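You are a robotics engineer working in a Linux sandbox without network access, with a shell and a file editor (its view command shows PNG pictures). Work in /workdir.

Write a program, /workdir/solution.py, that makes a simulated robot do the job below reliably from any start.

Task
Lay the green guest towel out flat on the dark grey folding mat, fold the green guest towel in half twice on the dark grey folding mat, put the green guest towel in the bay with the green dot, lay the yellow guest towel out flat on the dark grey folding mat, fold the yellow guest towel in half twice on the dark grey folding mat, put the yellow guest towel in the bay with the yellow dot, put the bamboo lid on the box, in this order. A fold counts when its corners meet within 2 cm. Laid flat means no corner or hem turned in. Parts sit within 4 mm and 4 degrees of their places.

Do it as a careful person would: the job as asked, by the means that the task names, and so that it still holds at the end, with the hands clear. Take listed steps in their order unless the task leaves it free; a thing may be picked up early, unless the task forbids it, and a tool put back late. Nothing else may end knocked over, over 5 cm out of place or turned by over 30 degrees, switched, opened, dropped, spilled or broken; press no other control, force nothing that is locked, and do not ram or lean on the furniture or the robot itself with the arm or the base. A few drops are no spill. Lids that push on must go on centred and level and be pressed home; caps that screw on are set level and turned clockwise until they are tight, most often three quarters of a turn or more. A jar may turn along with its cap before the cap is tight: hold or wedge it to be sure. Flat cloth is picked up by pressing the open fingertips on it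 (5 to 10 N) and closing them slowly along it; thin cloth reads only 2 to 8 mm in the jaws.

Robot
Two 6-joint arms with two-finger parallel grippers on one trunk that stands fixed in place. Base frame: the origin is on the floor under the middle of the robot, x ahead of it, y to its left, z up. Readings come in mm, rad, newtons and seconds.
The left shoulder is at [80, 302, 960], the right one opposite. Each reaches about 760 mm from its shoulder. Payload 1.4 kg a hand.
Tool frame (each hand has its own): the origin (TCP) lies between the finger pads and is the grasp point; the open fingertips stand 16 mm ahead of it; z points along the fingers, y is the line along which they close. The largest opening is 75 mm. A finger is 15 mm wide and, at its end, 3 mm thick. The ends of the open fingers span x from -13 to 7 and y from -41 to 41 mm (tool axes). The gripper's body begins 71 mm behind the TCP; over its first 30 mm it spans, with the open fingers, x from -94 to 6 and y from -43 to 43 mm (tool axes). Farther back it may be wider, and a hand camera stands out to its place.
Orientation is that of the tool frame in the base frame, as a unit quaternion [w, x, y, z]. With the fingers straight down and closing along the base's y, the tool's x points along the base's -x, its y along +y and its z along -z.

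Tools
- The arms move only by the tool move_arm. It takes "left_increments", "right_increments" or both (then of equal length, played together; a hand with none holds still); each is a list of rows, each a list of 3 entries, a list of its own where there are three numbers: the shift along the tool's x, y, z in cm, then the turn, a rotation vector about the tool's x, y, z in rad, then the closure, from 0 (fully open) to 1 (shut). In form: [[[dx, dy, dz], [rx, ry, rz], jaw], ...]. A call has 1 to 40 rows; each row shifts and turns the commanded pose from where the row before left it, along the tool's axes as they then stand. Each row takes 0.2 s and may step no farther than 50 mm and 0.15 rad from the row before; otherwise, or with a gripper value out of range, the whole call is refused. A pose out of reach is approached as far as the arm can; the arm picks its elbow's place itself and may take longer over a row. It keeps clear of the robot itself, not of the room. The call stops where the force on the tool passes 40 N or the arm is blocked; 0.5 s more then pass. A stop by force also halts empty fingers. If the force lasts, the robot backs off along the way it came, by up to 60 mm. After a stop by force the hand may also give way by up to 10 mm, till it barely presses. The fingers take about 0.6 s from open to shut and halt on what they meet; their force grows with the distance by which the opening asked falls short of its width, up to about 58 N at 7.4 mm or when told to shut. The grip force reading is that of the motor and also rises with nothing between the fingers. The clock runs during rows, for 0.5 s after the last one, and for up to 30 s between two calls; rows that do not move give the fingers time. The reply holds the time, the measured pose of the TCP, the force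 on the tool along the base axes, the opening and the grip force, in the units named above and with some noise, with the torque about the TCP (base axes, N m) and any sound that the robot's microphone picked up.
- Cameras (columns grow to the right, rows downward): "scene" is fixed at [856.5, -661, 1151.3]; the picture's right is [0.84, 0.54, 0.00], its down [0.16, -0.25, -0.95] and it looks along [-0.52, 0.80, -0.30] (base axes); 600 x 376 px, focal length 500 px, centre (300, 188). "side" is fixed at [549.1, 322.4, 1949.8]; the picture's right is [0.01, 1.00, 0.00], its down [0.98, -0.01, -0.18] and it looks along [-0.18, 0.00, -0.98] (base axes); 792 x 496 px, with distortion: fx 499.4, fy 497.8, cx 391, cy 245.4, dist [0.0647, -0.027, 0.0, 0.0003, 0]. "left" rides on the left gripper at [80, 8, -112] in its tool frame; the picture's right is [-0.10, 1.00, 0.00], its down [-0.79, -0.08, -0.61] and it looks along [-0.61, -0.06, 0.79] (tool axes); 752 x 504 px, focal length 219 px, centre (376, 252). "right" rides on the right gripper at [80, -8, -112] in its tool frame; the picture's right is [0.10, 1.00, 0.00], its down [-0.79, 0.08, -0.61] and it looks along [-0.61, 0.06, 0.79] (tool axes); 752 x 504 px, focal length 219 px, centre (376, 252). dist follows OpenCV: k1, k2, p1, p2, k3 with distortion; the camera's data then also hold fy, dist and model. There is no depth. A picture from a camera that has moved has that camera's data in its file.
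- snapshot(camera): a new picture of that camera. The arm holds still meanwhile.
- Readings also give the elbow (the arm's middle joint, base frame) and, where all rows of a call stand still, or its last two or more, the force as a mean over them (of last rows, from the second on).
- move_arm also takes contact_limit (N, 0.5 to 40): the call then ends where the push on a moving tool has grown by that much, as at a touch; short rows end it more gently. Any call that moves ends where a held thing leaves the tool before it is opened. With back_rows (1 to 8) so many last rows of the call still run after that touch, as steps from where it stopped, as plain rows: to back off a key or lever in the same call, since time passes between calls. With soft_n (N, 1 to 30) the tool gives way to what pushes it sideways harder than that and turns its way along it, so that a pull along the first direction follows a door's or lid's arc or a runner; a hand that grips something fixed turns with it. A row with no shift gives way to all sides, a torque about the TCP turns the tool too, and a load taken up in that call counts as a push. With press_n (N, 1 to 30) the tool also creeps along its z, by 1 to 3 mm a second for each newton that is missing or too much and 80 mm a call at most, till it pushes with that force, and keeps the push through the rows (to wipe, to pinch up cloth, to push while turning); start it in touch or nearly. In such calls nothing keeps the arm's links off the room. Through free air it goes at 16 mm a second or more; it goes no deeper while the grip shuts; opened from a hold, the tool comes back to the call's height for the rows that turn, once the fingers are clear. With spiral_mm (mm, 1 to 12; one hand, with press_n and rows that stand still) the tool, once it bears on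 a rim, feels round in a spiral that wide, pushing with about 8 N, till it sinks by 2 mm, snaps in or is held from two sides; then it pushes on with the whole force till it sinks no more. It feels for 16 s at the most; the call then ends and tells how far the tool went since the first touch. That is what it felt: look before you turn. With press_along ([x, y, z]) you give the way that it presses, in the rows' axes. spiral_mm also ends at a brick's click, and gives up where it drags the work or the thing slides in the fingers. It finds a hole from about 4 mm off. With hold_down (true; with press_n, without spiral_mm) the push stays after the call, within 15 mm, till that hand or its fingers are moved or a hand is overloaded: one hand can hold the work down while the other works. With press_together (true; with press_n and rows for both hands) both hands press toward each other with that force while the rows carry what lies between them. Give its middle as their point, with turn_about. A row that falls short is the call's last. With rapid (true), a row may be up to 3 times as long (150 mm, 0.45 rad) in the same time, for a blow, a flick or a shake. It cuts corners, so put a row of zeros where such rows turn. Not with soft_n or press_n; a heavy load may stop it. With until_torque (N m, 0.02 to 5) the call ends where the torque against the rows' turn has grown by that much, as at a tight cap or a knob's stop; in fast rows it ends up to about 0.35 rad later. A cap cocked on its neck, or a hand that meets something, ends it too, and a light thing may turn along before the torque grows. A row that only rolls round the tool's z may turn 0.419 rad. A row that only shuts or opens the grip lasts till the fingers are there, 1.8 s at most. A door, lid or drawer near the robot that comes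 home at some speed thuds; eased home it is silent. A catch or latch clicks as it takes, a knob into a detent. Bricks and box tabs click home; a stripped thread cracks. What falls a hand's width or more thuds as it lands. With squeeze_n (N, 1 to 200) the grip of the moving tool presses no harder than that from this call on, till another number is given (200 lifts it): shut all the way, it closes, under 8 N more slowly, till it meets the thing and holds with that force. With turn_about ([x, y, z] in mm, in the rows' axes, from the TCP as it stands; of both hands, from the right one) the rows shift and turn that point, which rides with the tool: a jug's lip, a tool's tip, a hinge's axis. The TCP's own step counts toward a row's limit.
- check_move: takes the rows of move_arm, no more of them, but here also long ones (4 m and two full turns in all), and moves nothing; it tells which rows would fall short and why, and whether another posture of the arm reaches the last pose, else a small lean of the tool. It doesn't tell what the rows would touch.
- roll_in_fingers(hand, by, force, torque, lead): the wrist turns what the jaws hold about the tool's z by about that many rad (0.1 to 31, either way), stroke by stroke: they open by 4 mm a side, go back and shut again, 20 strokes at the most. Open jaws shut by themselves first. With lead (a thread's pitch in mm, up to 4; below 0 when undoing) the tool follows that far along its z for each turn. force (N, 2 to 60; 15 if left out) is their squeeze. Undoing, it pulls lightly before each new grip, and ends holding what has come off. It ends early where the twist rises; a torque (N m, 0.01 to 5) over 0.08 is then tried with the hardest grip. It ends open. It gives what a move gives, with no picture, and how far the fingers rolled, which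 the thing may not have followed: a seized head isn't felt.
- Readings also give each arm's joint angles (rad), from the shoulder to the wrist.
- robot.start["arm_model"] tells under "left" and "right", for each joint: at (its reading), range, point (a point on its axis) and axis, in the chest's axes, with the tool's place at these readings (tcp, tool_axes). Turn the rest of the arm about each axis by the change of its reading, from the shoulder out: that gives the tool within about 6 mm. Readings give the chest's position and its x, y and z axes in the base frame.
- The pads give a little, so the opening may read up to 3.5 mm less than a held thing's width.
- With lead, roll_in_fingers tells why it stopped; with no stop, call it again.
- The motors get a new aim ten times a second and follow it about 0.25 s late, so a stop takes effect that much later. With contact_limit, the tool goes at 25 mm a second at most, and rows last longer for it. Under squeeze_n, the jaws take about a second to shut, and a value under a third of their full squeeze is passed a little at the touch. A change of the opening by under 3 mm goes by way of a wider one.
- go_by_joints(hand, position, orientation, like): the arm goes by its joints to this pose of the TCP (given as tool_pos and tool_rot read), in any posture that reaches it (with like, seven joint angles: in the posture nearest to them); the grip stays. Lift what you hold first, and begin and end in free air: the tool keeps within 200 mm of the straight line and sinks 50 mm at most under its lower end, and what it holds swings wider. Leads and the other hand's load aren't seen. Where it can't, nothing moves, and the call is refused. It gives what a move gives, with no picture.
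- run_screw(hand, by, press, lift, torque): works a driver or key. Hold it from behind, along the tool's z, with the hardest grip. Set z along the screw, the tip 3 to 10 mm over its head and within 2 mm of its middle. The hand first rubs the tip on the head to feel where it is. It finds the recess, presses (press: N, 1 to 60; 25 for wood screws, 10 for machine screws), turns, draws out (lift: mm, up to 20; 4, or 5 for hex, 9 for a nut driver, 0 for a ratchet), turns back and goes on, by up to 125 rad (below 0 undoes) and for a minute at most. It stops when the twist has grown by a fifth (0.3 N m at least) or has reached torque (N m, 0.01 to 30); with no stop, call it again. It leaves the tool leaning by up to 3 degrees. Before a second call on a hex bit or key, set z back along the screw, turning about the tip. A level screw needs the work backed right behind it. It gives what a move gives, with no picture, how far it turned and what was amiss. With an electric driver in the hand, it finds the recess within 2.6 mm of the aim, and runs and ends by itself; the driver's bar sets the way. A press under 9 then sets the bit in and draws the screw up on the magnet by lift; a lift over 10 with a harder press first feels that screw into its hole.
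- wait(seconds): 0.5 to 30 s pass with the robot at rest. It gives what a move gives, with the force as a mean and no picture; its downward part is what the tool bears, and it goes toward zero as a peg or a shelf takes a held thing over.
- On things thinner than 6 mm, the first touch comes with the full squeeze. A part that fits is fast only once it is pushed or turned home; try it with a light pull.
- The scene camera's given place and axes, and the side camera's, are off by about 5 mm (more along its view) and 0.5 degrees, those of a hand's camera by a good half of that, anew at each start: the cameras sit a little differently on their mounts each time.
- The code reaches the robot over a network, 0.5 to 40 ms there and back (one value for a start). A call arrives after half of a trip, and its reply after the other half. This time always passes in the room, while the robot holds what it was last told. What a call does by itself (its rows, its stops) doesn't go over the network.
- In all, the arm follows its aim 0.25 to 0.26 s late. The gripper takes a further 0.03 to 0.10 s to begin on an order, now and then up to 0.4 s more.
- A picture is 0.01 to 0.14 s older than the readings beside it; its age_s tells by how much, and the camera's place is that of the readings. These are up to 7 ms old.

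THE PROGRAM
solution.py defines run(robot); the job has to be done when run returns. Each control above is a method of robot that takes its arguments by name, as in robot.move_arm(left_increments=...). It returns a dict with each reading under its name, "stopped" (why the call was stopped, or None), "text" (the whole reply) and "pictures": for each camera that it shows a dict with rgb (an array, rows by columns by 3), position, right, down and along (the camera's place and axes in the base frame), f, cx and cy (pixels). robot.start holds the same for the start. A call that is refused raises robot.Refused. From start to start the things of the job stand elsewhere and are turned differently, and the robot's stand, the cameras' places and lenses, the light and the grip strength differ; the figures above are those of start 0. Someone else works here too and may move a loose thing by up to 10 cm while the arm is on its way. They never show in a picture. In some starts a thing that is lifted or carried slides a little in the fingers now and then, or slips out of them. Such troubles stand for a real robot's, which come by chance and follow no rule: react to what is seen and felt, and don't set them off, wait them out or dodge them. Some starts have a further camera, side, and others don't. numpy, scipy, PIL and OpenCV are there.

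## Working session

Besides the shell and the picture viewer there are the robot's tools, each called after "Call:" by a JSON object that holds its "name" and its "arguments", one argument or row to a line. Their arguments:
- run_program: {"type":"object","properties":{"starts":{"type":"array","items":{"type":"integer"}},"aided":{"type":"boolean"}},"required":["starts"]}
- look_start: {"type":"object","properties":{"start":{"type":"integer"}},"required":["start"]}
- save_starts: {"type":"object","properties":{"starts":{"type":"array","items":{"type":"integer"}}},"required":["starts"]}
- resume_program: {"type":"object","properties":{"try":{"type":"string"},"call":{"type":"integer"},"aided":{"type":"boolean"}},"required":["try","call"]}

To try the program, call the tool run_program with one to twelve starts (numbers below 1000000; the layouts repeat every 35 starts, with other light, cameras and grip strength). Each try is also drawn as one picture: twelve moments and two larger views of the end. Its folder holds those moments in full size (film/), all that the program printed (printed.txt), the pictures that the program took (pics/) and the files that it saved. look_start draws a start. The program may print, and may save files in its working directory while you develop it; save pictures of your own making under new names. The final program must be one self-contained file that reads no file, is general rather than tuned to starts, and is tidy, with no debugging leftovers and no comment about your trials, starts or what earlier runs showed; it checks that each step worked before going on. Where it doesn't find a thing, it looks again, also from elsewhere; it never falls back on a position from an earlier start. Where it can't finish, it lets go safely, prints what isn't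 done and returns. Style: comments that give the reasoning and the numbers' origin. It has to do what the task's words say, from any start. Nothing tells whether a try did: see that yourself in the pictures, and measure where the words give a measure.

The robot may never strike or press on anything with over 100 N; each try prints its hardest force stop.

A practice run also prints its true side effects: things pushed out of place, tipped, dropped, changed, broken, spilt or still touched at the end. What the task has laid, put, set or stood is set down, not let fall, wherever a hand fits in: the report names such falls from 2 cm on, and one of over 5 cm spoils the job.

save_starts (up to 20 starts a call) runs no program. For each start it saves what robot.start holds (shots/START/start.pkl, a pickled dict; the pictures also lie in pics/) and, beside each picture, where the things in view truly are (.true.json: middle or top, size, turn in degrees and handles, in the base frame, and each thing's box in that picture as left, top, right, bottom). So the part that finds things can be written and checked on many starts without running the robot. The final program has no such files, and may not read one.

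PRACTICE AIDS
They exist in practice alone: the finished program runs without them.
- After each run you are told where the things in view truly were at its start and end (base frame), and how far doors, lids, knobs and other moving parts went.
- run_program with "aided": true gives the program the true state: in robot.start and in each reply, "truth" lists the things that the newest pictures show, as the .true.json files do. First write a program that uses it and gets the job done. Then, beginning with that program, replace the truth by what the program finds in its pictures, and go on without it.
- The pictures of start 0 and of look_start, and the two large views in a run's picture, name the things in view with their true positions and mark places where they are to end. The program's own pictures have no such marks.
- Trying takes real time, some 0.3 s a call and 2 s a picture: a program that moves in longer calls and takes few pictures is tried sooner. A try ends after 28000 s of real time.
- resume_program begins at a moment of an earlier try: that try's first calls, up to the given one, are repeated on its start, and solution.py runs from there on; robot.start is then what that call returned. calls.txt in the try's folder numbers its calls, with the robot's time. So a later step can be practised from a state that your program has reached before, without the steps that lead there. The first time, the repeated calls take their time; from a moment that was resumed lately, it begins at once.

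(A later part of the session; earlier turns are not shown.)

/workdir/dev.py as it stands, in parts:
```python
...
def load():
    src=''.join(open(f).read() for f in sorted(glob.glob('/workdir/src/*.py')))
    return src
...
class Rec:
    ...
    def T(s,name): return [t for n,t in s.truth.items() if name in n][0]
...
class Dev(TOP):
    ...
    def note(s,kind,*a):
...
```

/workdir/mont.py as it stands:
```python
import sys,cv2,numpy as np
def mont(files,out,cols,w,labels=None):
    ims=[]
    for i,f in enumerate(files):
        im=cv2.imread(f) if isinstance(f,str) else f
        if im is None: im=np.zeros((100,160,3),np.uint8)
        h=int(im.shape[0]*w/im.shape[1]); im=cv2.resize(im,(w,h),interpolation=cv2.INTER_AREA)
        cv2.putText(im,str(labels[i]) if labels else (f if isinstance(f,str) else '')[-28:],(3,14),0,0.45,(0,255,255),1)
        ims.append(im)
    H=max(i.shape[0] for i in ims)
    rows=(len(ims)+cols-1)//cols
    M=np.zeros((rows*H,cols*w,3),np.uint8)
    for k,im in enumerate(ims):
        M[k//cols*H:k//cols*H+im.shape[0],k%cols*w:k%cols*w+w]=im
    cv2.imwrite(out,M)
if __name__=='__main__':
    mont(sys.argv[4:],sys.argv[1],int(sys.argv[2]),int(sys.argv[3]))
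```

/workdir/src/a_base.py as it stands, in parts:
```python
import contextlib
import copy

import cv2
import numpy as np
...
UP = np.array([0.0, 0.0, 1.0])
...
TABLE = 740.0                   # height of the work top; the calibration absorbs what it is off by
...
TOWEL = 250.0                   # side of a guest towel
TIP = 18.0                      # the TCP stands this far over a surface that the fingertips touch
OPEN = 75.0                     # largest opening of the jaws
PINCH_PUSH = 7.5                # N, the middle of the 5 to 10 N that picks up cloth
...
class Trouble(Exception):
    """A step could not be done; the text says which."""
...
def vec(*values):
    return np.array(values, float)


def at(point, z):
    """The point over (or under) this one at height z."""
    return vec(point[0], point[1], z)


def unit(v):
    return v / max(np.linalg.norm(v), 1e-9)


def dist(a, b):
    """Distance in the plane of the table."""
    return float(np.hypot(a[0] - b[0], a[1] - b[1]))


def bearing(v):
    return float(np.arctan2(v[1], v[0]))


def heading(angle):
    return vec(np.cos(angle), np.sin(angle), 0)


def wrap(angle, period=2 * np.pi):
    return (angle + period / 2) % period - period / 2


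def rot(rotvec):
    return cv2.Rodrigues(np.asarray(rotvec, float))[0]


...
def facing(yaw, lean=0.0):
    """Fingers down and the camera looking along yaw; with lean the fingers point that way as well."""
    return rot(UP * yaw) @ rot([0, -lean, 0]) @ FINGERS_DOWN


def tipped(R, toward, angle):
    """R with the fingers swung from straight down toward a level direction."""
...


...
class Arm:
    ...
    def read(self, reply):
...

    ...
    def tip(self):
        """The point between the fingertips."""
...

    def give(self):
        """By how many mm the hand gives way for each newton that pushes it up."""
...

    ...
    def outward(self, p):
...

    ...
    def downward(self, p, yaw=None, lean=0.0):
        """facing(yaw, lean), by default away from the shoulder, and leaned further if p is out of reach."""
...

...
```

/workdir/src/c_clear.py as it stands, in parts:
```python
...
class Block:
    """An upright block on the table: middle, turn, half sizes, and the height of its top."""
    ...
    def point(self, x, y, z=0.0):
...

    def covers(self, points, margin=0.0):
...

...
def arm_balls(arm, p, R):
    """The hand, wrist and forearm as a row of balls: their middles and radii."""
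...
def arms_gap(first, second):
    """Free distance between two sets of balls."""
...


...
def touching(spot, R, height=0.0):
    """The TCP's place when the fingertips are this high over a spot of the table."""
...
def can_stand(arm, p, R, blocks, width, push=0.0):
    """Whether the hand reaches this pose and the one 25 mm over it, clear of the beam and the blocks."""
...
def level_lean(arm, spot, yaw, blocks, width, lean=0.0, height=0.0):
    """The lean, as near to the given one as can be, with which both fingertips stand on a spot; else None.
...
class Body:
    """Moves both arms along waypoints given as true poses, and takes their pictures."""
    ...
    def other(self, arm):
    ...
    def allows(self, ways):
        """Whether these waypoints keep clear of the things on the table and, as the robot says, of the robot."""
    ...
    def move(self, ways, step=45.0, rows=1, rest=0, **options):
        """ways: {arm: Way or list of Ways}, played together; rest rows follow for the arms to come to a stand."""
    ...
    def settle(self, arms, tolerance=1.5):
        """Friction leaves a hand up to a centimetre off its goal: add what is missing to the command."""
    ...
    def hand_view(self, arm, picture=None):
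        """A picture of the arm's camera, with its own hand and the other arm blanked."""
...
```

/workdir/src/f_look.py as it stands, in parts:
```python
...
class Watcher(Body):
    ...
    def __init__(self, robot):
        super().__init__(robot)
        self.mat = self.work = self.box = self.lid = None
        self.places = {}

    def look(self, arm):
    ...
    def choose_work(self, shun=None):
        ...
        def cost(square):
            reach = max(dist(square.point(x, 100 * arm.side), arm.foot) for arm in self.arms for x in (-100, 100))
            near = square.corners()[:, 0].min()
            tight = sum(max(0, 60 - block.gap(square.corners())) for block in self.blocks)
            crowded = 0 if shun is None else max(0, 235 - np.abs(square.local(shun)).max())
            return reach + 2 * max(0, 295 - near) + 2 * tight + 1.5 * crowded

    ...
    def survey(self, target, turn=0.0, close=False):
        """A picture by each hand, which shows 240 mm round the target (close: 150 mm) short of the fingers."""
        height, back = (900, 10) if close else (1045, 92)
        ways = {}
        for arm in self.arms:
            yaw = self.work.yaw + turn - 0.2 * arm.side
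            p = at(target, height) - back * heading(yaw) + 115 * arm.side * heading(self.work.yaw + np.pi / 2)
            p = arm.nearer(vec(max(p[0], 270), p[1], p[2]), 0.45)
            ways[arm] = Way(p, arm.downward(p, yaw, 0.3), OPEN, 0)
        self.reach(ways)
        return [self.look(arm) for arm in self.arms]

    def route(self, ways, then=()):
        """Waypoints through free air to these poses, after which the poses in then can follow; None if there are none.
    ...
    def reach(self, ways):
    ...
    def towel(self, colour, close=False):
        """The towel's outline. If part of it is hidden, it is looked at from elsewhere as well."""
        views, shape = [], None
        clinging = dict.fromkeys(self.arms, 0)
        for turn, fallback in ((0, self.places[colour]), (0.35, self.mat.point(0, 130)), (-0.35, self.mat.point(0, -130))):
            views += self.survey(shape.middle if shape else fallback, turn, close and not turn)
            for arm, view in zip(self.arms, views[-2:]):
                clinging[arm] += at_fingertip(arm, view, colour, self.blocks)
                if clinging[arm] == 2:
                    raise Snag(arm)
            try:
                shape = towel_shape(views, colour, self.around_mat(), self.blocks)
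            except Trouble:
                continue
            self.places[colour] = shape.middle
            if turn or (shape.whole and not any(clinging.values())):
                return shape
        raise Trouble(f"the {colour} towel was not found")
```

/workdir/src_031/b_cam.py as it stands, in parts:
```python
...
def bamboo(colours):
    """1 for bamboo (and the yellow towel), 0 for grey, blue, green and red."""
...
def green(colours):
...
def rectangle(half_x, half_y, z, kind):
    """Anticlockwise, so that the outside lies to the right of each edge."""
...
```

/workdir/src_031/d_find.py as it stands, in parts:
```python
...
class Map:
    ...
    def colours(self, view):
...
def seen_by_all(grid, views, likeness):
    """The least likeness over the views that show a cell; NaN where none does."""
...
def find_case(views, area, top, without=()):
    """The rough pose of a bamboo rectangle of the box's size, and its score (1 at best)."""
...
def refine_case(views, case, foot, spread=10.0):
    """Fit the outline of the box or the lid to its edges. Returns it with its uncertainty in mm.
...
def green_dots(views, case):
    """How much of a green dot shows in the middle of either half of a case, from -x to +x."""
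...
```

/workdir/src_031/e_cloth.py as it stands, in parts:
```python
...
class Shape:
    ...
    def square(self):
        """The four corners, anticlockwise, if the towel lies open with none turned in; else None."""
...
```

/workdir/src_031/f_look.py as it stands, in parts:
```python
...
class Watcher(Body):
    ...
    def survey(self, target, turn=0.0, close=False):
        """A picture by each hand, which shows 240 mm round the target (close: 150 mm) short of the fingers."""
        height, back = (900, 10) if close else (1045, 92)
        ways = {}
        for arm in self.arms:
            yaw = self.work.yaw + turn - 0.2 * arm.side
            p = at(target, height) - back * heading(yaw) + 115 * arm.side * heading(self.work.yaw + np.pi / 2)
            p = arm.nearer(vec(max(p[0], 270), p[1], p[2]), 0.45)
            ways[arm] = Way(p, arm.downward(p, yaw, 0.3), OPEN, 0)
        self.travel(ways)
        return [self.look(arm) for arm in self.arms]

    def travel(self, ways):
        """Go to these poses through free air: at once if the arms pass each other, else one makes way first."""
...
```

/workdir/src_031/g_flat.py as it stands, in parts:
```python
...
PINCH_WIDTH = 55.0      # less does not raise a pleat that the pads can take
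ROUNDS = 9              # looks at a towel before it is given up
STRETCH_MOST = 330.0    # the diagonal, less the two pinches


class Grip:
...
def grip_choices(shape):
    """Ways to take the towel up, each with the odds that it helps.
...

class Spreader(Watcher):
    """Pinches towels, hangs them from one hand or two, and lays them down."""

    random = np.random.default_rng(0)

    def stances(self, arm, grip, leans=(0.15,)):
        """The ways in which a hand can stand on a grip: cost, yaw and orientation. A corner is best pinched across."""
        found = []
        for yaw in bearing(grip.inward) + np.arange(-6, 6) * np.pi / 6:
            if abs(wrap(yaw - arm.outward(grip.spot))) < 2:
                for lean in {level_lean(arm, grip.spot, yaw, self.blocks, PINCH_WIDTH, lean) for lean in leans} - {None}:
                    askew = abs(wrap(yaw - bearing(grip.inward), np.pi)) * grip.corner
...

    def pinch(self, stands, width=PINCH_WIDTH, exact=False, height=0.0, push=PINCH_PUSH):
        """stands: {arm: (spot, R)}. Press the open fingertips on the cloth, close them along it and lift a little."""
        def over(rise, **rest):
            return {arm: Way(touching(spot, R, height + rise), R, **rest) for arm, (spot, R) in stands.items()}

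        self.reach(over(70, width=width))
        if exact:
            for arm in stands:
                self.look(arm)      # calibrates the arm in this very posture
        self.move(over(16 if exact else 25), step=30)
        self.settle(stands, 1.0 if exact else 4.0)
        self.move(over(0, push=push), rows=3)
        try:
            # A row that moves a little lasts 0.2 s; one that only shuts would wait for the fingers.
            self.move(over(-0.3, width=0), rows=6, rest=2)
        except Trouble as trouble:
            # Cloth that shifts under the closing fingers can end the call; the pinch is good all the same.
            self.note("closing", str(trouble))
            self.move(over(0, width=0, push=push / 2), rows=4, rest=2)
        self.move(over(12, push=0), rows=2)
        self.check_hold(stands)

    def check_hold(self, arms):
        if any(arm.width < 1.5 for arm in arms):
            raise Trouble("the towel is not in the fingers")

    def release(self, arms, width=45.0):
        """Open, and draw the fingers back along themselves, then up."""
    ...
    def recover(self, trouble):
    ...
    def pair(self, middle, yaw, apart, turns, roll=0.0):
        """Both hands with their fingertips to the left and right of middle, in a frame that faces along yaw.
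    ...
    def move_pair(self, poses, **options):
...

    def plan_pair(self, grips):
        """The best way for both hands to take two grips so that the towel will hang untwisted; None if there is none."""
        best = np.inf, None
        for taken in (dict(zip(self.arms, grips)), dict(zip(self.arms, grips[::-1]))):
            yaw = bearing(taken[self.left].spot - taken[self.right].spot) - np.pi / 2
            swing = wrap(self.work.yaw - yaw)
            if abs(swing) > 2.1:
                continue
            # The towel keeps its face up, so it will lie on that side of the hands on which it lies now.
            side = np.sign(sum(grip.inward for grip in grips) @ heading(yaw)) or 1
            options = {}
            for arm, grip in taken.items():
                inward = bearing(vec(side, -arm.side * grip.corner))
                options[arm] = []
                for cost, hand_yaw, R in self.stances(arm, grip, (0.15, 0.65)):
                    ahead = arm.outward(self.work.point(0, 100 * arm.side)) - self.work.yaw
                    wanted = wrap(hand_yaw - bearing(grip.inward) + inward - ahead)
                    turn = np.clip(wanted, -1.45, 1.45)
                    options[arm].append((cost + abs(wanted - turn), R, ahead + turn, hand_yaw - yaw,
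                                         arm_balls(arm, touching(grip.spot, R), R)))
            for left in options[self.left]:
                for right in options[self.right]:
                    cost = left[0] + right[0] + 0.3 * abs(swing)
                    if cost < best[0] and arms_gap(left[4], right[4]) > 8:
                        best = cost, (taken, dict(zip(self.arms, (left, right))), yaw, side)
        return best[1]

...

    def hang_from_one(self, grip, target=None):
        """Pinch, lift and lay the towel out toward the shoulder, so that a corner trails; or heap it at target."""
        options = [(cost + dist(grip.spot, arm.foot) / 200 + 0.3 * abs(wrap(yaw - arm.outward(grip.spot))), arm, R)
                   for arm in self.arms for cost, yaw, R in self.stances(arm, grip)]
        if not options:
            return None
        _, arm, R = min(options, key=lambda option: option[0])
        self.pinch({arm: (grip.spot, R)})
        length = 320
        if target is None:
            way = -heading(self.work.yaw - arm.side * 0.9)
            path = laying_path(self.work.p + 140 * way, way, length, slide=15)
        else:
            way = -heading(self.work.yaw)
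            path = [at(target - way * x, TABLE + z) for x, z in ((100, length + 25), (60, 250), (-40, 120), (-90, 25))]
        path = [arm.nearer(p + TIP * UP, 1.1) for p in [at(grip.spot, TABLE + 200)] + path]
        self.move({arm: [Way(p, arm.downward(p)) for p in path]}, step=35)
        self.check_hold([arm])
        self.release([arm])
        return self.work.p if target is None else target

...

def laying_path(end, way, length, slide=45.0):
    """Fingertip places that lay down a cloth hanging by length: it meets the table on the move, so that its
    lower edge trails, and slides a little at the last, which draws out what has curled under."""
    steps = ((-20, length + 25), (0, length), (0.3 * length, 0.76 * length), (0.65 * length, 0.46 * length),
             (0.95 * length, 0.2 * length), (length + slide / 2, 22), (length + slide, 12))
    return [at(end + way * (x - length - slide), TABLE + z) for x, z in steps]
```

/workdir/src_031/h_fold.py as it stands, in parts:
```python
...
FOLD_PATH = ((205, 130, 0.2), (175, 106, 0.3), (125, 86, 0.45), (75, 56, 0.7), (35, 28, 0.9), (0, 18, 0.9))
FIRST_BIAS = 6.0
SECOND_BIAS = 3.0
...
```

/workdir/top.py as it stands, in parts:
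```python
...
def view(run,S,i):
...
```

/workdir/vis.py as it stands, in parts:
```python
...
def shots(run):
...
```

```bash
cd /workdir; python - <<'E'
F='src/g_flat.py'
s=open(F).read()
def rep(a,b,new):
    global s
    i=s.index(a); j=s.index(b,i) if b else len(s)
    s=s[:i]+new+s[j:]
s=s.replace('ROUNDS = 9              # looks at a towel before it is given up','ROUNDS = 40             # looks at a towel before it is given up')
s=s.replace('''STRETCH_MOST = 330.0    # the diagonal, less the two pinches
''','''STRETCH_MOST = 330.0    # the diagonal, less the two pinches
SPAN = 255.0            # the side of a flat towel's outline, which takes in the cloth's thickness
''')
rep('class Spreader(Watcher):','    random =','''def standing(stands, height, **rest):
    """stands: {arm: (spot, R)}. The waypoints with the fingertips this high over the spots."""
    return {arm: Way(touching(spot, R, height), R, **rest) for arm, (spot, R) in stands.items()}


class Spreader(Watcher):
    """Pinches towels, hangs them from one hand or two, and lays them down."""

''')
rep('    def pinch(self','    def check_hold','''    def touch_down(self, stands, start, height, push):
        """Lower the hands from start until they bear on the cloth with push. Returns how high each one stands.

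        Near its shoulder an arm is so stiff that a few unforeseen layers would make 40 N: so it goes in steps
        worth 12 N, and stays where the cloth holds it up.
        """
        levels, going = dict.fromkeys(stands, start), list(stands)
        while going:
            for arm in going:
                levels[arm] = max(height, levels[arm] - 12 * arm.give())
            self.move({arm: standing(stands, levels[arm], push=push)[arm] for arm in going}, step=9, rest=1)
            held = {arm: arm.tip[2] - TABLE - 4 for arm in going}
            going = [arm for arm in going if levels[arm] > max(height, held[arm])]
            levels.update({arm: max(levels[arm], level) for arm, level in held.items()})
        return levels

    def pinch(self, stands, width=PINCH_WIDTH, exact=False, height=0.0, push=PINCH_PUSH):
        """Press the open fingertips on the cloth, close them along it and lift a little. Returns where they touched."""
        def over(rise, **rest):
            return {arm: standing(stands, levels[arm] + rise, **rest)[arm] for arm in stands}

        self.reach(standing(stands, height + 70, width=width))
        if exact:
            for arm in stands:
                self.look(arm)      # calibrates the arm in this very posture
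        start = height + (16 if exact else 30)
        self.move(standing(stands, start), step=30)
        self.settle(stands, 1.0 if exact else 4.0)
        levels = self.touch_down(stands, start, height, push)
        touched = {arm: arm.tip for arm in stands}
        try:
            # A row that moves a little lasts 0.2 s; one that only shuts would wait for the fingers.
            self.move(over(-0.3, width=0), rows=6, rest=2)
        except Trouble as trouble:
            # Cloth that shifts under the closing fingers can end the call; the pinch is good all the same.
            self.note("closing", str(trouble))
            self.move(over(0, width=0, push=push / 2), rows=4, rest=2)
        self.move(over(12, push=0), rows=2)
        for _ in range(3):
            if any(arm.squeeze < 25 for arm in stands):
                self.note("weak", [(arm.width, arm.squeeze) for arm in stands])
                self.move({arm: Way() for arm in stands}, rest=2)
        self.check_hold(stands)
        return touched

''')
s=s.replace('self.travel(','self.reach(')
rep('    def plan_pair','    def hang_from_one','''    def pair_options(self, grips):
        """The ways for both hands to take two grips so that the towel will hang untwisted, best first.

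        Each holds: cost, the gap between the arms, the stands, the yaw of the pair of hands, the side of them
        on which the towel lies, and each hand's yaw in that frame when it pinches and when the towel hangs.
        """
        found = []
        for taken in (dict(zip(self.arms, grips)), dict(zip(self.arms, grips[::-1]))):
            yaw = bearing(taken[self.left].spot - taken[self.right].spot) - np.pi / 2
            swing = wrap(self.work.yaw - yaw)
            if abs(swing) > 2.1:
                continue
            # The towel keeps its face up, so it will lie on that side of the hands on which it lies now.
            side = np.sign(sum(grip.inward for grip in grips) @ heading(yaw)) or 1
            options = {}
            for arm, grip in taken.items():
                inward = bearing(vec(side, -arm.side * grip.corner))
                options[arm] = []
                for cost, hand_yaw, R in self.stances(arm, grip, (0.15, 0.45, 0.7)):
                    ahead = arm.outward(self.work.point(0, 100 * arm.side)) - self.work.yaw
                    wanted = wrap(hand_yaw - bearing(grip.inward) + inward - ahead)
                    turn = np.clip(wanted, -1.45, 1.45)
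                    options[arm].append((cost + abs(wanted - turn), arm_balls(arm, touching(grip.spot, R), R),
                                         (grip.spot, R), (hand_yaw - yaw, ahead + turn)))
            for left, right in itertools.product(*options.values()):
                stands, turns = (dict(zip(self.arms, values)) for values in zip(left[2:], right[2:]))
                found.append((left[0] + right[0] + 0.3 * abs(swing), arms_gap(left[1], right[1]), stands, yaw, side, turns))
        return sorted(found, key=lambda option: option[0])

    def hoisting(self, stands, yaw, turns, top):
        """The poses by which both hands lift what they have pinched and bring it to top, side by side."""
        spots = [spot for spot, _ in stands.values()]
        middle, apart = at(np.mean(spots, 0), TABLE + 85), min(dist(*spots), 175)
        swing = wrap(self.work.yaw - yaw)
        poses = [standing(stands, 85, width=0, push=0)]
        for t in np.linspace(0, 1, 3 + int(abs(swing) / 0.35))[1:]:
            p = at(middle + (top - middle) * t, middle[2] + (top - middle)[2] * min(1, 1.6 * t))
            poses.append(self.pair(p, yaw + swing * t, apart,
                                   {arm: last + (1 - t) * wrap(first - last) for arm, (first, last) in turns.items()}))
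        return poses

    def hang_from_two(self, grips):
        """Pinch, lift, draw the towel taut between the hands and lay it over the work square.
        Returns False if the hands cannot take these grips."""
        # What hangs below the fingers: a side less the pinch from two corners, else up to most of the diagonal.
        length = 205 if all(grip.corner for grip in grips) else 260
        top = self.work.point(-20, 0, length + 45)
        least = 8
        for _, gap, stands, yaw, side, turns in self.pair_options(grips):
            if gap > least:
                with contextlib.suppress(Trouble):
                    poses = self.hoisting(stands, yaw, turns, top)
                    # Friction may leave each hand some 6 mm nearer to the other.
                    nearer = {arm: (spot + 6 * unit(stands[self.other(arm)][0] - spot), R) for arm, (spot, R) in stands.items()}
                    if self.route(standing(stands, 70, width=PINCH_WIDTH), [standing(nearer, 0, push=PINCH_PUSH)] + poses):
                        break
                self.note("refused", gap)
                least = max(least + 2, min(gap, 60) + 6)        # try one with more room
        else:
            return False
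        self.pinch(stands)
        self.move_pair(poses, step=35)
        turns = {arm: last for arm, (_, last) in turns.items()}
        # The arms are soft: they stay behind their command once the cloth is taut.
        for apart in np.arange(dist(self.left.tip, self.right.tip) + 20, STRETCH_MOST, 20):
            self.move(self.pair(top, self.work.yaw, apart, turns), rest=1)
            self.check_hold(self.arms)
            reached = dist(self.left.tip, self.right.tip)
            if reached < apart - 22:
                break
        self.note("taut", reached, apart, side)
        way = -side * heading(self.work.yaw)
        for shift in (0, 15, 30, 50):
            end = self.work.p + way * (length / 2 - 5) + shift * unit(self.mat.p - self.work.p)
            poses = [self.pair(p, self.work.yaw, reached + 8, turns) for p in self.laying_path(end, way, length)]
            if self.allows({arm: [ways[arm] for ways in poses] + [Way(width=45)] for arm in self.arms}):
                break
        self.move_pair(poses, step=self.lay_step)
        self.check_hold(self.arms)
        self.release(self.arms)
        return True

''')
rep('    def hang_from_one','def laying_path','''    def hang_from_one(self, grip):
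        """Pinch, lift and lay the towel out toward the shoulder, so that a corner trails. False if out of reach."""
        options = [(cost + dist(grip.spot, arm.foot) / 200 + 0.3 * abs(wrap(yaw - arm.outward(grip.spot))), arm, R)
                   for arm in self.arms for cost, yaw, R in self.stances(arm, grip)]
        for _, arm, R in sorted(options, key=lambda option: option[0])[:8]:
            stands = {arm: (grip.spot, R)}
            if self.route(standing(stands, 70, width=PINCH_WIDTH), [standing(stands, 0, push=PINCH_PUSH)]):
                break
        else:
            return False
        self.pinch(stands)
        way = -heading(self.work.yaw - arm.side * 0.9)
        path = [at(grip.spot, TABLE + 200)] + laying_path(self.work.p + 130 * way, way, 310, slide=10)
        path = [arm.nearer(p + TIP * UP, 1.1) for p in path]
        self.move({arm: [Way(p, arm.downward(p)) for p in path]}, step=35)
        self.check_hold([arm])
        self.release([arm])
        return True

    def spread(self, shape, whim, singly):
        """One round of taking the towel up and laying it down. whim varies the choice, lest a bad one repeat."""
        choices = [(odds * self.random.lognormal(0, whim), grips) for odds, grips in grip_choices(shape)
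                   if len(grips) == 1 or not singly]
        for odds, grips in sorted(choices, key=lambda choice: -choice[0]):
            self.note("choice", odds, [(g.spot, g.corner) for g in grips])
            if self.hang_from_one(*grips) if len(grips) == 1 else self.hang_from_two(grips):
                return
        raise Trouble("no hand reaches the towel")

    def drag(self, spot, shift, width=0.0, push=3.0):
        """Press the fingertips on the cloth and slide it along; open ones stand across the way."""
        options = [(dist(spot, arm.foot) / 200 + abs(lean) + (2 * abs(wrap(yaw - bearing(shift), np.pi)) if width else abs(turn)),
                    arm, facing(yaw, lean))
                   for arm in self.arms for turn in np.arange(-1.5, 1.6, 0.25) for yaw in [arm.outward(spot) + turn]
                   for lean in [level_lean(arm, spot + shift, yaw, self.blocks, width)]
                   if lean is not None and can_stand(arm, touching(spot, facing(yaw, lean)), facing(yaw, lean), self.blocks, width, push)]
        if not options:
            raise Trouble("no hand reaches the towel")
        _, arm, R = min(options, key=lambda option: option[0])
        stands = {arm: (spot, R)}
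        self.reach(standing(stands, 70, width=width))
        self.move(standing(stands, 20), step=30)
        self.settle([arm], 3.0)
        level = self.touch_down(stands, 20, 0, push)[arm]
        # The hand trails its command by about a centimetre while it rubs.
        self.move({arm: Way(touching(spot + shift + 10 * unit(shift), R, level))}, step=12, rest=1)
        self.move({arm: [Way(arm.goal[0] - 10 * unit(shift), push=0), Way(touching(spot + shift, R, 70))]}, step=30)

    def make_room(self, colour):
        """Slide that towel out of the work square and the 30 mm round it, if it lies there."""
        for _ in range(4):
            shape = self.towel(colour)
            away = max((*self.work.R.T[:2], *-self.work.R.T[:2]), key=lambda axis: axis @ (shape.middle - self.work.p))
            inside = shape.outline[self.work.covers(shape.outline, 30)]
            depths = TOWEL / 2 + 30 - (inside - self.work.p) @ away
            self.note("room", colour, shape, depths.max(initial=0))
            if depths.max(initial=0) < 10:
                return
            deepest = inside[depths > depths.max() - 15].mean(0)
            self.drag(deepest + 35 * unit(away + unit(shape.middle - deepest)), away * min(depths.max() + 5, 70), OPEN)

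    def smooth(self, shape, tips):
        """Slack shows as two corners being too near each other: draw out the corner that is most so."""
        short = slack(tips)
        spans = tips[:, None] - tips
        pulls = (spans * (short / np.maximum(np.linalg.norm(spans, axis=2), 1))[..., None]).sum(1)
        k = np.linalg.norm(pulls, axis=1).argmax()
        self.drag(tips[k] + 24 * unit(shape.middle - tips[k]), unit(pulls[k]) * (short[k].max() + 5))

    def lay_flat(self, colour):
        """Returns the corners of the flat towel."""
        areas, slacks = [], []
        for attempt in range(ROUNDS):
            try:
                shape = self.towel(colour)
                tips = shape.square()
                self.note("shape", colour, shape, tips)
                if tips is not None and self.mat.covers(tips, 25).all():
                    slacks.append(slack(tips).sum())
                    gaining = len(slacks) < 3 or slacks[-1] < 0.85 * slacks[-3]
                    if slack(tips).max() < (6 if gaining else 10):
                        if self.mat.covers(tips).all():
                            return tips
                        self.drag(shape.middle, 40 * unit(self.work.p - shape.middle), OPEN)
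                        continue
                    if gaining:
                        self.smooth(shape, tips)
                        continue
                # Pinched through both layers, a towel that lies doubled is laid down doubled again and again.
                areas.append(shape.area / TOWEL ** 2)
                doubled = len(areas) >= 3 and np.ptp(areas[-3:]) < 0.07 and 0.42 < areas[-1] < 0.7
                slacks = []
                self.places[colour] = self.work.p
                self.spread(shape, min(0.06 * len(areas), 0.6), doubled)
            except Trouble as trouble:
                self.recover(trouble)
        raise Trouble(f"the {colour} towel does not lie flat")


def slack(tips):
    """By how much each two of four corners are nearer to each other than those of a flat towel."""
    flat = SPAN * np.sqrt([np.roll((0, 1, 2, 1), k) for k in range(4)])
    return np.maximum(flat - np.linalg.norm(tips[:, None] - tips, axis=2), 0)


''')
rep('def laying_path',None,'''def laying_path(end, way, length, slide=35.0):
    """Fingertip places that lay down a cloth hanging by length. They follow an arc that sets out level, so the
    lower hem is dragged from the moment it meets the table and cannot curl under."""
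    steps = ((-50, length + 25), (0, length), (0.3 * length, 0.9 * length), (0.6 * length, 0.72 * length),
             (0.9 * length, 0.44 * length), (length + slide / 2, 35), (length + slide, 12))
    return [at(end + way * (x - length - slide), TABLE + z) for x, z in steps]
''')
open(F,'w').write(s)
A='src/a_base.py'; s=open(A).read(); s=s.replace('import copy\n','import copy\nimport itertools\n'); open(A,'w').write(s)
F='src/f_look.py'; s=open(F).read()
s=s.replace('max(0, 60 - block.gap','max(0, 45 - block.gap').replace('''        self.places = {}
''','''        self.places, self.outlines = {}, {}
''').replace('''            self.places[colour] = shape.middle
''','''            self.places[colour], self.outlines[colour] = shape.middle, shape.outline
''')
open(F,'w').write(s)

F='src/h_fold.py'; s=open(F).read()
rep('FIRST_BIAS',None,'''FIRST_BIAS = 4.0        # the half that comes to lie on top goes round the crest, which takes up some cloth

# The second fold turns one end of the strip over onto the other, which keeps its layers from slipping.
# Rows: share of the way, the fingertips' height, share of the roll.
TURN_PATH = ((0.12, 55, 0.2), (0.35, 80, 0.55), (0.6, 80, 0.85), (0.85, 55, 1), (1, 30, 1))
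TURN_ROLL = 0.55
END_WIDTH = 56.0
END_FLAP = 40.0         # from the end to the inner fingertip: a shorter flap slips out, a longer one stays bent back
END_DEPTH = 42.0        # from the hems, whose corners matter; the creased side follows by itself


class Folder(Spreader):
    """Folds a flat towel in half twice."""

    def first_fold(self, colour, tips):
        """Each hand takes the middle of a side; the crest is laid toward the robot. Returns the strip, x to its hems."""
        middles = (tips + np.roll(tips, -1, 0)) / 2
        options = []
        for k in range(4):
            across = unit(middles[k] - middles[k - 2])
            ahead = np.cross(across, UP)
            stands = {}
            for arm, edge in zip(self.arms, (middles[k], middles[k - 2])):
                spot, yaw = edge - 22 * arm.side * across + FIRST_BIAS * ahead, bearing(-arm.side * across)
                lean = level_lean(arm, spot, yaw, self.blocks, PINCH_WIDTH, 0.3)
                if lean is not None:
                    stands[arm] = spot, facing(yaw, lean)
            if len(stands) == 2:
                options.append((wrap(self.work.yaw - bearing(ahead)), stands))
        for swing, stands in sorted(options, key=lambda option: abs(option[0])):
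            crest, poses = self.doubling(stands, swing)
            if poses:
                break
        else:
            raise Trouble("the hands do not reach the towel's sides")
        self.pinch(stands, exact=True)
        self.note("pinched", stands)
        self.move_pair(poses, step=25)
        self.check_hold(stands)
        self.release(stands, 35)
        self.places[colour] = crest + TOWEL / 4 * heading(self.work.yaw)
        shape = self.towel(colour, close=True)
        strip, excess = shape.rectangle(self.work.yaw)
        self.note("folded", colour, 1, shape, strip, excess)
        if abs(strip.half[0] * 2 - 128) > 7 or abs(strip.half[1] * 2 - SPAN) > 10 or excess > 9:
            raise Trouble("the first fold is not even")
        return strip

    def doubling(self, stands, swing):
        """The place for the crest, as near to that in the work square as the rolled hands have room, and the poses
        that lift the cloth at the stands, turn it by swing and lay it down there. No poses if there is no room."""
        middle = np.mean([spot for spot, _ in stands.values()], 0)
        way, turn = -heading(self.work.yaw), rot(UP * swing)
        wanted = self.work.p + 100 * way
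        while wanted[0] < 375:      # the rolled hands need this much room behind them
            wanted = wanted - 5 * way

        def laying(crest, short, height, roll):
            return standing({arm: (crest - short * way + turn @ (spot - middle), tipped(turn @ R, -way, roll))
                             for arm, (spot, R) in stands.items()}, height)

        def has_room(crest):
            return all(can_stand(arm, end.p - back * end.R[:, 2], end.R, self.blocks, OPEN)
                       for arm, end in laying(crest, *FOLD_PATH[-1]).items() for back in (0, 35))

        shifts = [short * -way + beside * np.cross(UP, way) for short in range(0, 131, 10) for beside in range(-90, 91, 10)]
        for crest in itertools.islice(filter(has_room, wanted + sorted(shifts, key=np.linalg.norm)), 0, 30, 5):
            poses = [standing(stands, 125, width=0, push=0)] + [laying(crest, *row) for row in FOLD_PATH]
            if self.route(standing(stands, 70, width=PINCH_WIDTH), [standing(stands, 0, push=PINCH_PUSH)] + poses):
                return crest, poses
        return wanted, None

    def second_fold(self, colour, strip):
        """One hand pinches an end of the strip, one fingertip on it and one beyond it, and lays it on the other end.
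        Returns the stack, x to its first hems."""
        others = [outline for name, outline in self.outlines.items() if name != colour]
        options = []
        for arm, way in itertools.product(self.arms, (strip.R[:, 1], -strip.R[:, 1])):
            edge = strip.point(strip.half[0] - END_DEPTH, 0) - strip.half[1] * way
            spot = edge + (END_FLAP - END_WIDTH / 2) * way
            crowded = any((np.linalg.norm(outline - (spot - END_WIDTH / 2 * way), axis=1) < 15).any() for outline in others)
            for lean in {level_lean(arm, spot, strip.yaw, self.blocks, END_WIDTH, lean) for lean in (0, 0.3, 0.6)} - {None}:
                options.append((dist(spot, arm.foot) / 300 + abs(lean) + 2 * crowded, arm, way, edge, spot, facing(strip.yaw, lean)))
        for _, arm, way, edge, spot, R in sorted(options, key=lambda option: option[0]):
            stands = {arm: (spot, R)}
            over, away = turning(spot, edge + (2 * strip.half[1] - END_FLAP - 18) * way, R)
            if self.route(standing(stands, 70, width=END_WIDTH),
                          [standing(stands, 0, push=PINCH_PUSH)] + [{arm: pose} for pose in over + away]):
                break
        else:
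            raise Trouble("no hand reaches an end of the strip")
        touched = self.pinch(stands, END_WIDTH, exact=True, height=3, push=8)[arm]
        # The inner fingertip has drawn the whole strip along with it, and lifts the flap between it and the end.
        flap = (touched - edge) @ way + END_WIDTH / 2
        over, away = turning(arm.tip, arm.tip + (2 * strip.half[1] - 2 * flap + arm.width / 2 - 2) * way, R)
        self.note("end", arm, way, flap, arm.tip - touched)
        self.move({arm: over}, step=20)
        self.settle([arm], 2.5)
        self.check_hold([arm])
        self.note("end", arm, way, flap, arm.tip - touched)
        self.move({arm: away[0]}, rest=1)
        self.move({arm: away[1:]}, step=11)
        self.places[colour] = strip.p + TOWEL / 5 * way
        shape = self.towel(colour, close=True)
        stack, excess = shape.rectangle(strip.yaw)
        self.note("folded", colour, 2, shape, stack, excess)
        if np.abs(stack.half * 2 - TOWEL / 2).max() > 30:
            raise Trouble("the second fold is not even")
        return stack


def turning(start, end, R):
    """The waypoints that carry a pinched end from start over to end, and those that then draw the fingers out of it."""
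    way = unit(at(end - start, 0))

    def pose(spot, height, roll, width):
        rolled = tipped(R, -way, roll * TURN_ROLL)
        return Way(touching(spot, rolled, height), rolled, width, 0)

    return ([pose(start + (end - start) * share, height, roll, 0) for share, height, roll in TURN_PATH],
            [pose(end + beyond * way, height, roll, 40) for beyond, height, roll in ((0, 30, 1), (32, 44, 0.7), (70, 64, 0.4), (73, 105, 0))])
''')
open(F,'w').write(s)
E
python - <<'E'
import sys; sys.path.insert(0,'/workdir')
from dev import *
import pickle
from top import view
run='/workdir/runs/031_start9'
S=pickle.load(open(run+'/shots.pkl','rb')); st=pickle.load(open(run+'/states.pkl','rb')); d=st[min(st)]
print(d['mat'],d['lid'],d['box'])
print([ (t['name'],t.get('centre')) for t in S[12]['truth']])
E
cat top.py | head -20
```

```text
(array([ 416., -142.,  740.]), np.float64(0.0), array([185., 255.]), 740.0) (array([  43., -505.,  740.]), np.float64(1.361356816555577), array([173.,  88.]), 753.0) (array([420.22018097, 219.42264552, 740.        ]), np.float64(0.0011349503629648418), array([173.,  88.]), 795.0)
[('green guest towel', [454.0, 20.0, 757.0]), ('dark grey folding mat', None), ('bay with the green dot', None), ('yellow guest towel', [390.0, -273.0, 754.0]), ('bay with the yellow dot', None), ('bamboo lid', [412.0, -467.0, 758.0]), ('bamboo towel box', [420.0, 215.0, 767.0]), ('red t-shirt', [430.0, 478.0, 770.0]), ('blue t-shirt', [727.0, -378.0, 780.0])]
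"""top views of logged folds: top.py RUN [k]"""
import sys,glob,pickle
from dev import *
from mont import mont
def view(run,S,i):
    s=S[i-1]; v=View(dict(s['pic'],rgb=cv2.imread(run+'/'+s['file'])[...,::-1])); v.p,v.R=s['fit'][:2]; return v
def topview(v,p,yaw,half,z=748,cell=0.6):
    g=Map(Block(p,yaw,half,z),cell); im=np.exp(np.nan_to_num(g.colours(v)))-4
    return g,np.ascontiguousarray(np.clip(im*1.7,0,255).astype(np.uint8)[...,::-1])
if __name__=='__main__':
    ims=[];lab=[]
    for run in sorted(glob.glob('runs/'+sys.argv[1]+'*')):
        if not os.path.exists(run+'/folds.pkl'): continue
        S=pickle.load(open(run+'/shots.pkl','rb'))
        for f in pickle.load(open(run+'/folds.pkl','rb')):
            if len(sys.argv)>2 and str(f['k']) not in sys.argv[2]: continue
            for i in f['views'][:int(sys.argv[4]) if len(sys.argv)>4 else 2]:
                p,yaw,half=f['block']; g,im=topview(view(run,S,i),p,yaw,(90,90 if f['k']==2 else 150))
                if f['C'] is not None:
                    for k,c in enumerate(g.cells(f['C'])): cv2.circle(im,(int(c[1]),int(c[0])),2,(0,0,255),-1)
```

```bash
cd /workdir; python - <<'E'
from dev import *
import pickle
from top import view
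from mont import mont
run='/workdir/runs/031_start9'
S=pickle.load(open(run+'/shots.pkl','rb')); st=pickle.load(open(run+'/states.pkl','rb')); d=st[min(st)]
mat=Block(*d['mat']); idx=[k+1 for k,s in enumerate(S) if 'fit' in s][:10]
views=[view(run,S,i) for i in idx]
area=Block(mat.p,mat.yaw,mat.half+(200,400),TABLE)
a,sa=find_case(views,area,TABLE+35,[mat]); b,sb=find_case(views,area,TABLE+35,[mat,a]); print(a.p,sa,b.p,sb)
ims=[]
for v in views:
    g=Map(Block(area.p,np.pi,area.half,TABLE+13),3.0); im=np.exp(np.nan_to_num(g.colours(v)))-4; ims.append(np.ascontiguousarray(np.clip(im*1.5,0,255).astype(np.uint8)[...,::-1]))
g=Map(Block(area.p,np.pi,area.half,TABLE+35),3.0)
wood=seen_by_all(g,views,lambda c:np.maximum(bamboo(c),0.6*green(c))); ims.append(cv2.cvtColor(np.uint8(np.nan_to_num(wood,nan=0.3)*255),cv2.COLOR_GRAY2BGR))
mont(ims,'view/a.png',4,380,[str(k) for k in range(11)])
E
```

```text
[379. 279. 740.] 0.0916281216362184 [ 31. 511. 740.] -0.09082131443587156
```

View /workdir/view/a.png

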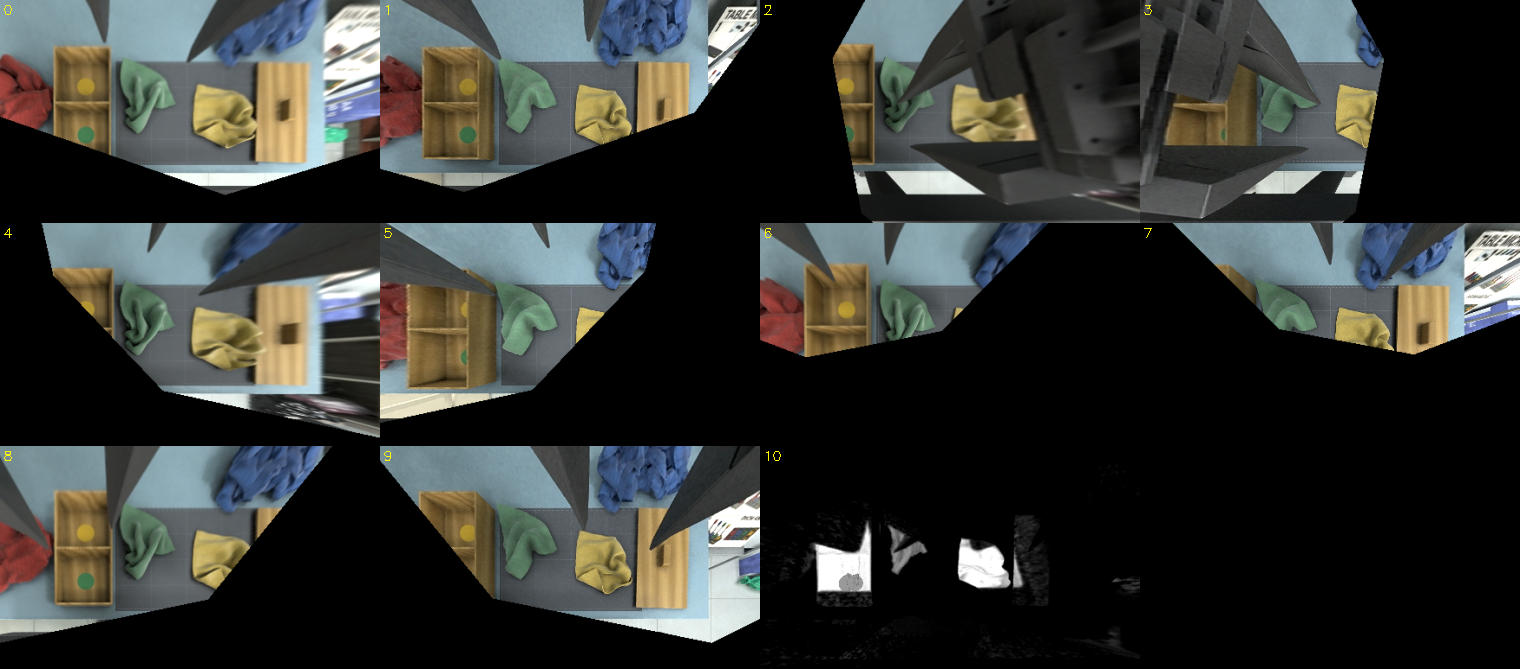

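```bash
cd /workdir; cat >> top.py <<'E'
def masked(run,S,i):
    s=S[i-1]
    class R: start=s['r']
    b=Body(R); v=b.hand_view(b.arms[HANDS.index(s['cam'])],dict(s['pic'],rgb=cv2.imread(run+'/'+s['file'])[...,::-1])); v.p,v.R=s['fit'][:2]; return v
E
cat > t5.py <<'E'
from dev import *
import dev,pickle,warnings
from top import masked
warnings.simplefilter('ignore')
for run in sorted(glob.glob('/workdir/runs/031*')):
    S=pickle.load(open(run+'/shots.pkl','rb')); st=pickle.load(open(run+'/states.pkl','rb')); d=st[min(st)]
    mat=Block(*d['mat']); idx=[k+1 for k,s in enumerate(S) if 'fit' in s][:10]
    views=[masked(run,S,i) for i in idx]
    T={t['name']:t for t in S[12]['truth']}; m=T['dark grey folding mat']
    own=lambda p:(np.array(p,float)-m['top'])@rot(UP*np.radians(m['yaw']+90))@mat.R.T+mat.p
    area=Block(mat.p,mat.yaw,mat.half+(200,400),TABLE); out=[]
    for red in (lambda a:np.fmin.reduce(a),lambda a:np.nanmedian(a,0)):
        dev.seen_by_all=lambda grid,views,lk:red([lk(cv2.GaussianBlur(grid.colours(v),(3,3),0.6)) for v in views])
        a,sa=dev.find_case(views,area,TABLE+35,[mat]); b,sb=dev.find_case(views,area,TABLE+35,[mat,a])
        cs=sorted([(a,sa),(b,sb)],key=lambda c:-max(green_dots(views,c[0])))
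        out+=[(np.round(c.p-own(T[n]['centre']))[:2].astype(int).tolist(),round(s,2)) for (c,s),n in zip(cs,('bamboo towel box','bamboo lid'))]
    print(run[-8:],out)
E
python t5.py
```

```text
1_start1 [([6, 5], 1.04), ([1, 16], 0.21), ([-2, 5], 0.94), ([-7, 24], 0.56)]
_start11 [([6, 5], 1.02), ([-13, 19], 0.08), ([10, 13], 0.96), ([-9, 31], 0.57)]
_start14 [([6, 9], 1.03), ([-2, 17], 0.32), ([15, 33], 0.94), ([-1, 29], 0.75)]
_start15 [([6, 9], 1.06), ([-7, 18], 0.14), ([6, -3], 0.96), ([-4, 22], 0.58)]
_start19 [([6, 5], 1.03), ([-23, 15], 0.32), ([6, 1], 0.95), ([-14, 26], 0.77)]
1_start2 [([6, 9], 1.01), ([2, 9], 0.27), ([6, -15], 0.94), ([-2, 17], 0.66)]
_start20 [([6, 5], 1.01), ([-8, 18], 0.34), ([10, 5], 0.96), ([-16, 38], 0.69)]
_start24 [([6, 5], 1.04), ([-9, 17], 0.33), ([-2, 17], 0.94), ([-9, 25], 0.66)]
1_start3 [([10, 5], 1.03), ([-6, 17], 0.14), ([2, 5], 0.96), ([-14, 25], 0.48)]
1_start5 [([10, 5], 1.04), ([-7, 18], 0.37), ([2, 1], 0.96), ([-6, 34], 0.84)]
1_start7 [([6, 9], 1.01), ([-17, 10], 0.32), ([6, 33], 0.93), ([-13, 18], 0.75)]
1_start9 [([10, 5], 1.05), ([-370, -41], 0.07), ([10, 13], 0.96), ([-6, 31], 0.41)]
```

```bash
cd /workdir; python - <<'E'
s=open('t5.py').read()
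a=s.index("        a,sa="); b=s.index("    print(run")
s=s[:a]+"""        box=Block(*d['box']); c,sc=dev.find_case(views,area,TABLE+13,[mat,box]); c2,doubt=refine_case(views,c,TABLE+8,10)
        out+=[(np.round(c.p-own(T['bamboo lid']['centre']))[:2].astype(int).tolist(),round(sc,2),np.round(c2.p-own(T['bamboo lid']['centre']))[:2].astype(int).tolist(),round(doubt,1))]
"""+s[b:]
open('t5.py','w').write(s)
E
python t5.py
```

```text
1_start1 [([1, 4], 0.92, [0, 2], 0.5), ([1, 4], 1.04, [0, 2], 0.5)]
_start11 [([3, 3], 0.55, [1, 0], 0.5), ([3, 3], 0.86, [1, 0], 0.5)]
_start14 [([2, 1], 0.74, [-1, 1], 0.5), ([2, 1], 0.95, [-1, 1], 0.5)]
_start15 [([1, 6], 0.67, [0, 2], 0.5), ([1, 6], 0.93, [0, 2], 0.5)]
_start19 [([1, 2], 0.9, [0, 1], 0.5), ([1, 2], 1.06, [0, 1], 0.5)]
1_start2 [([-2, 1], 0.92, [0, 2], 0.4), ([-2, 1], 1.03, [0, 2], 0.4)]
_start20 [([0, 2], 0.74, [1, 1], 0.5), ([0, 6], 0.91, [1, 1], 0.5)]
_start24 [([-1, 5], 1.01, [0, 2], 0.5), ([-1, 5], 1.09, [0, 2], 0.5)]
1_start3 [([2, 1], 0.7, [1, 2], 0.5), ([-2, 1], 0.92, [1, 2], 0.5)]
1_start5 [([1, 2], 0.79, [1, 1], 0.5), ([1, 6], 1.04, [1, 1], 0.5)]
1_start7 [([-1, 2], 0.91, [-1, 1], 0.4), ([-1, 2], 1.07, [-1, 1], 0.4)]
1_start9 [([2, 3], 0.67, [1, 2], 0.5), ([2, -1], 0.88, [1, 2], 0.5)]
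```

```bash
cd /workdir; python - <<'E'
import glob,pickle,numpy as np
for run in sorted(glob.glob('runs/0*')):
    try: S=pickle.load(open(run+'/shots.pkl','rb'))
    except Exception: continue
    last={}; out=[]
    for s in S:
        for t in s.get('truth') or []:
            n=t['name']; c=t.get('centre')
            if c is None or 'bay' in n: continue
            if n in last and np.linalg.norm(np.subtract(c,last[n][0])[:2])>12 and not last[n][1]:
                out.append((n[:14],s.get('call'),np.subtract(c,last[n][0]).astype(int).tolist())); last[n]=(c,True)
            elif n not in last or not last[n][1]: last[n]=(c,False)
    if run[5:8] in('031','030','029','028','027'): print(run[5:],out)
E
```

```text
027_start2 [('green guest to', 79, [5, -15, 2]), ('yellow guest t', 125, [-2, 28, 1]), ('bamboo lid', 131, [17, 371, -2])]
028_start24 [('green guest to', 82, [193, -155, 8])]
029_start2 []
031_start1 [('yellow guest t', 34, [-99, -20, 3]), ('green guest to', 51, [-117, -42, -14])]
031_start11 [('yellow guest t', 31, [-63, -49, 2]), ('green guest to', 51, [66, -28, -11])]
031_start14 [('yellow guest t', 31, [-55, -56, 4]), ('green guest to', 46, [-80, -126, -4]), ('bamboo lid', 483, [40, 392, 0])]
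031_start15 [('yellow guest t', 31, [-24, -73, 6]), ('green guest to', 48, [-20, -37, -14]), ('bamboo lid', 247, [32, 378, -2])]
031_start19 [('yellow guest t', 31, [-42, -38, 4]), ('green guest to', 51, [47, -94, -10]), ('bamboo lid', 300, [-49, 401, 1])]
031_start2 [('yellow guest t', 34, [-8, -49, 6]), ('green guest to', 49, [-54, -59, -11])]
031_start20 [('yellow guest t', 32, [-16, -46, 2]), ('green guest to', 48, [-142, -37, -5]), ('bamboo lid', 362, [-22, 457, 5])]
031_start24 [('yellow guest t', 31, [-34, -42, 1]), ('green guest to', 46, [-128, -63, -10]), ('bamboo lid', 301, [-19, 414, 3])]
031_start3 [('yellow guest t', 34, [98, -37, 4]), ('green guest to', 51, [-73, -45, -14])]
031_start5 [('yellow guest t', 32, [-46, -42, 2]), ('green guest to', 47, [51, -118, -13])]
031_start7 [('yellow guest t', 31, [-116, -53, 8]), ('green guest to', 47, [-163, 12, -10]), ('bamboo lid', 392, [-32, 348, -2])]
031_start9 [('green guest to', 60, [-45, -54, -12])]
```

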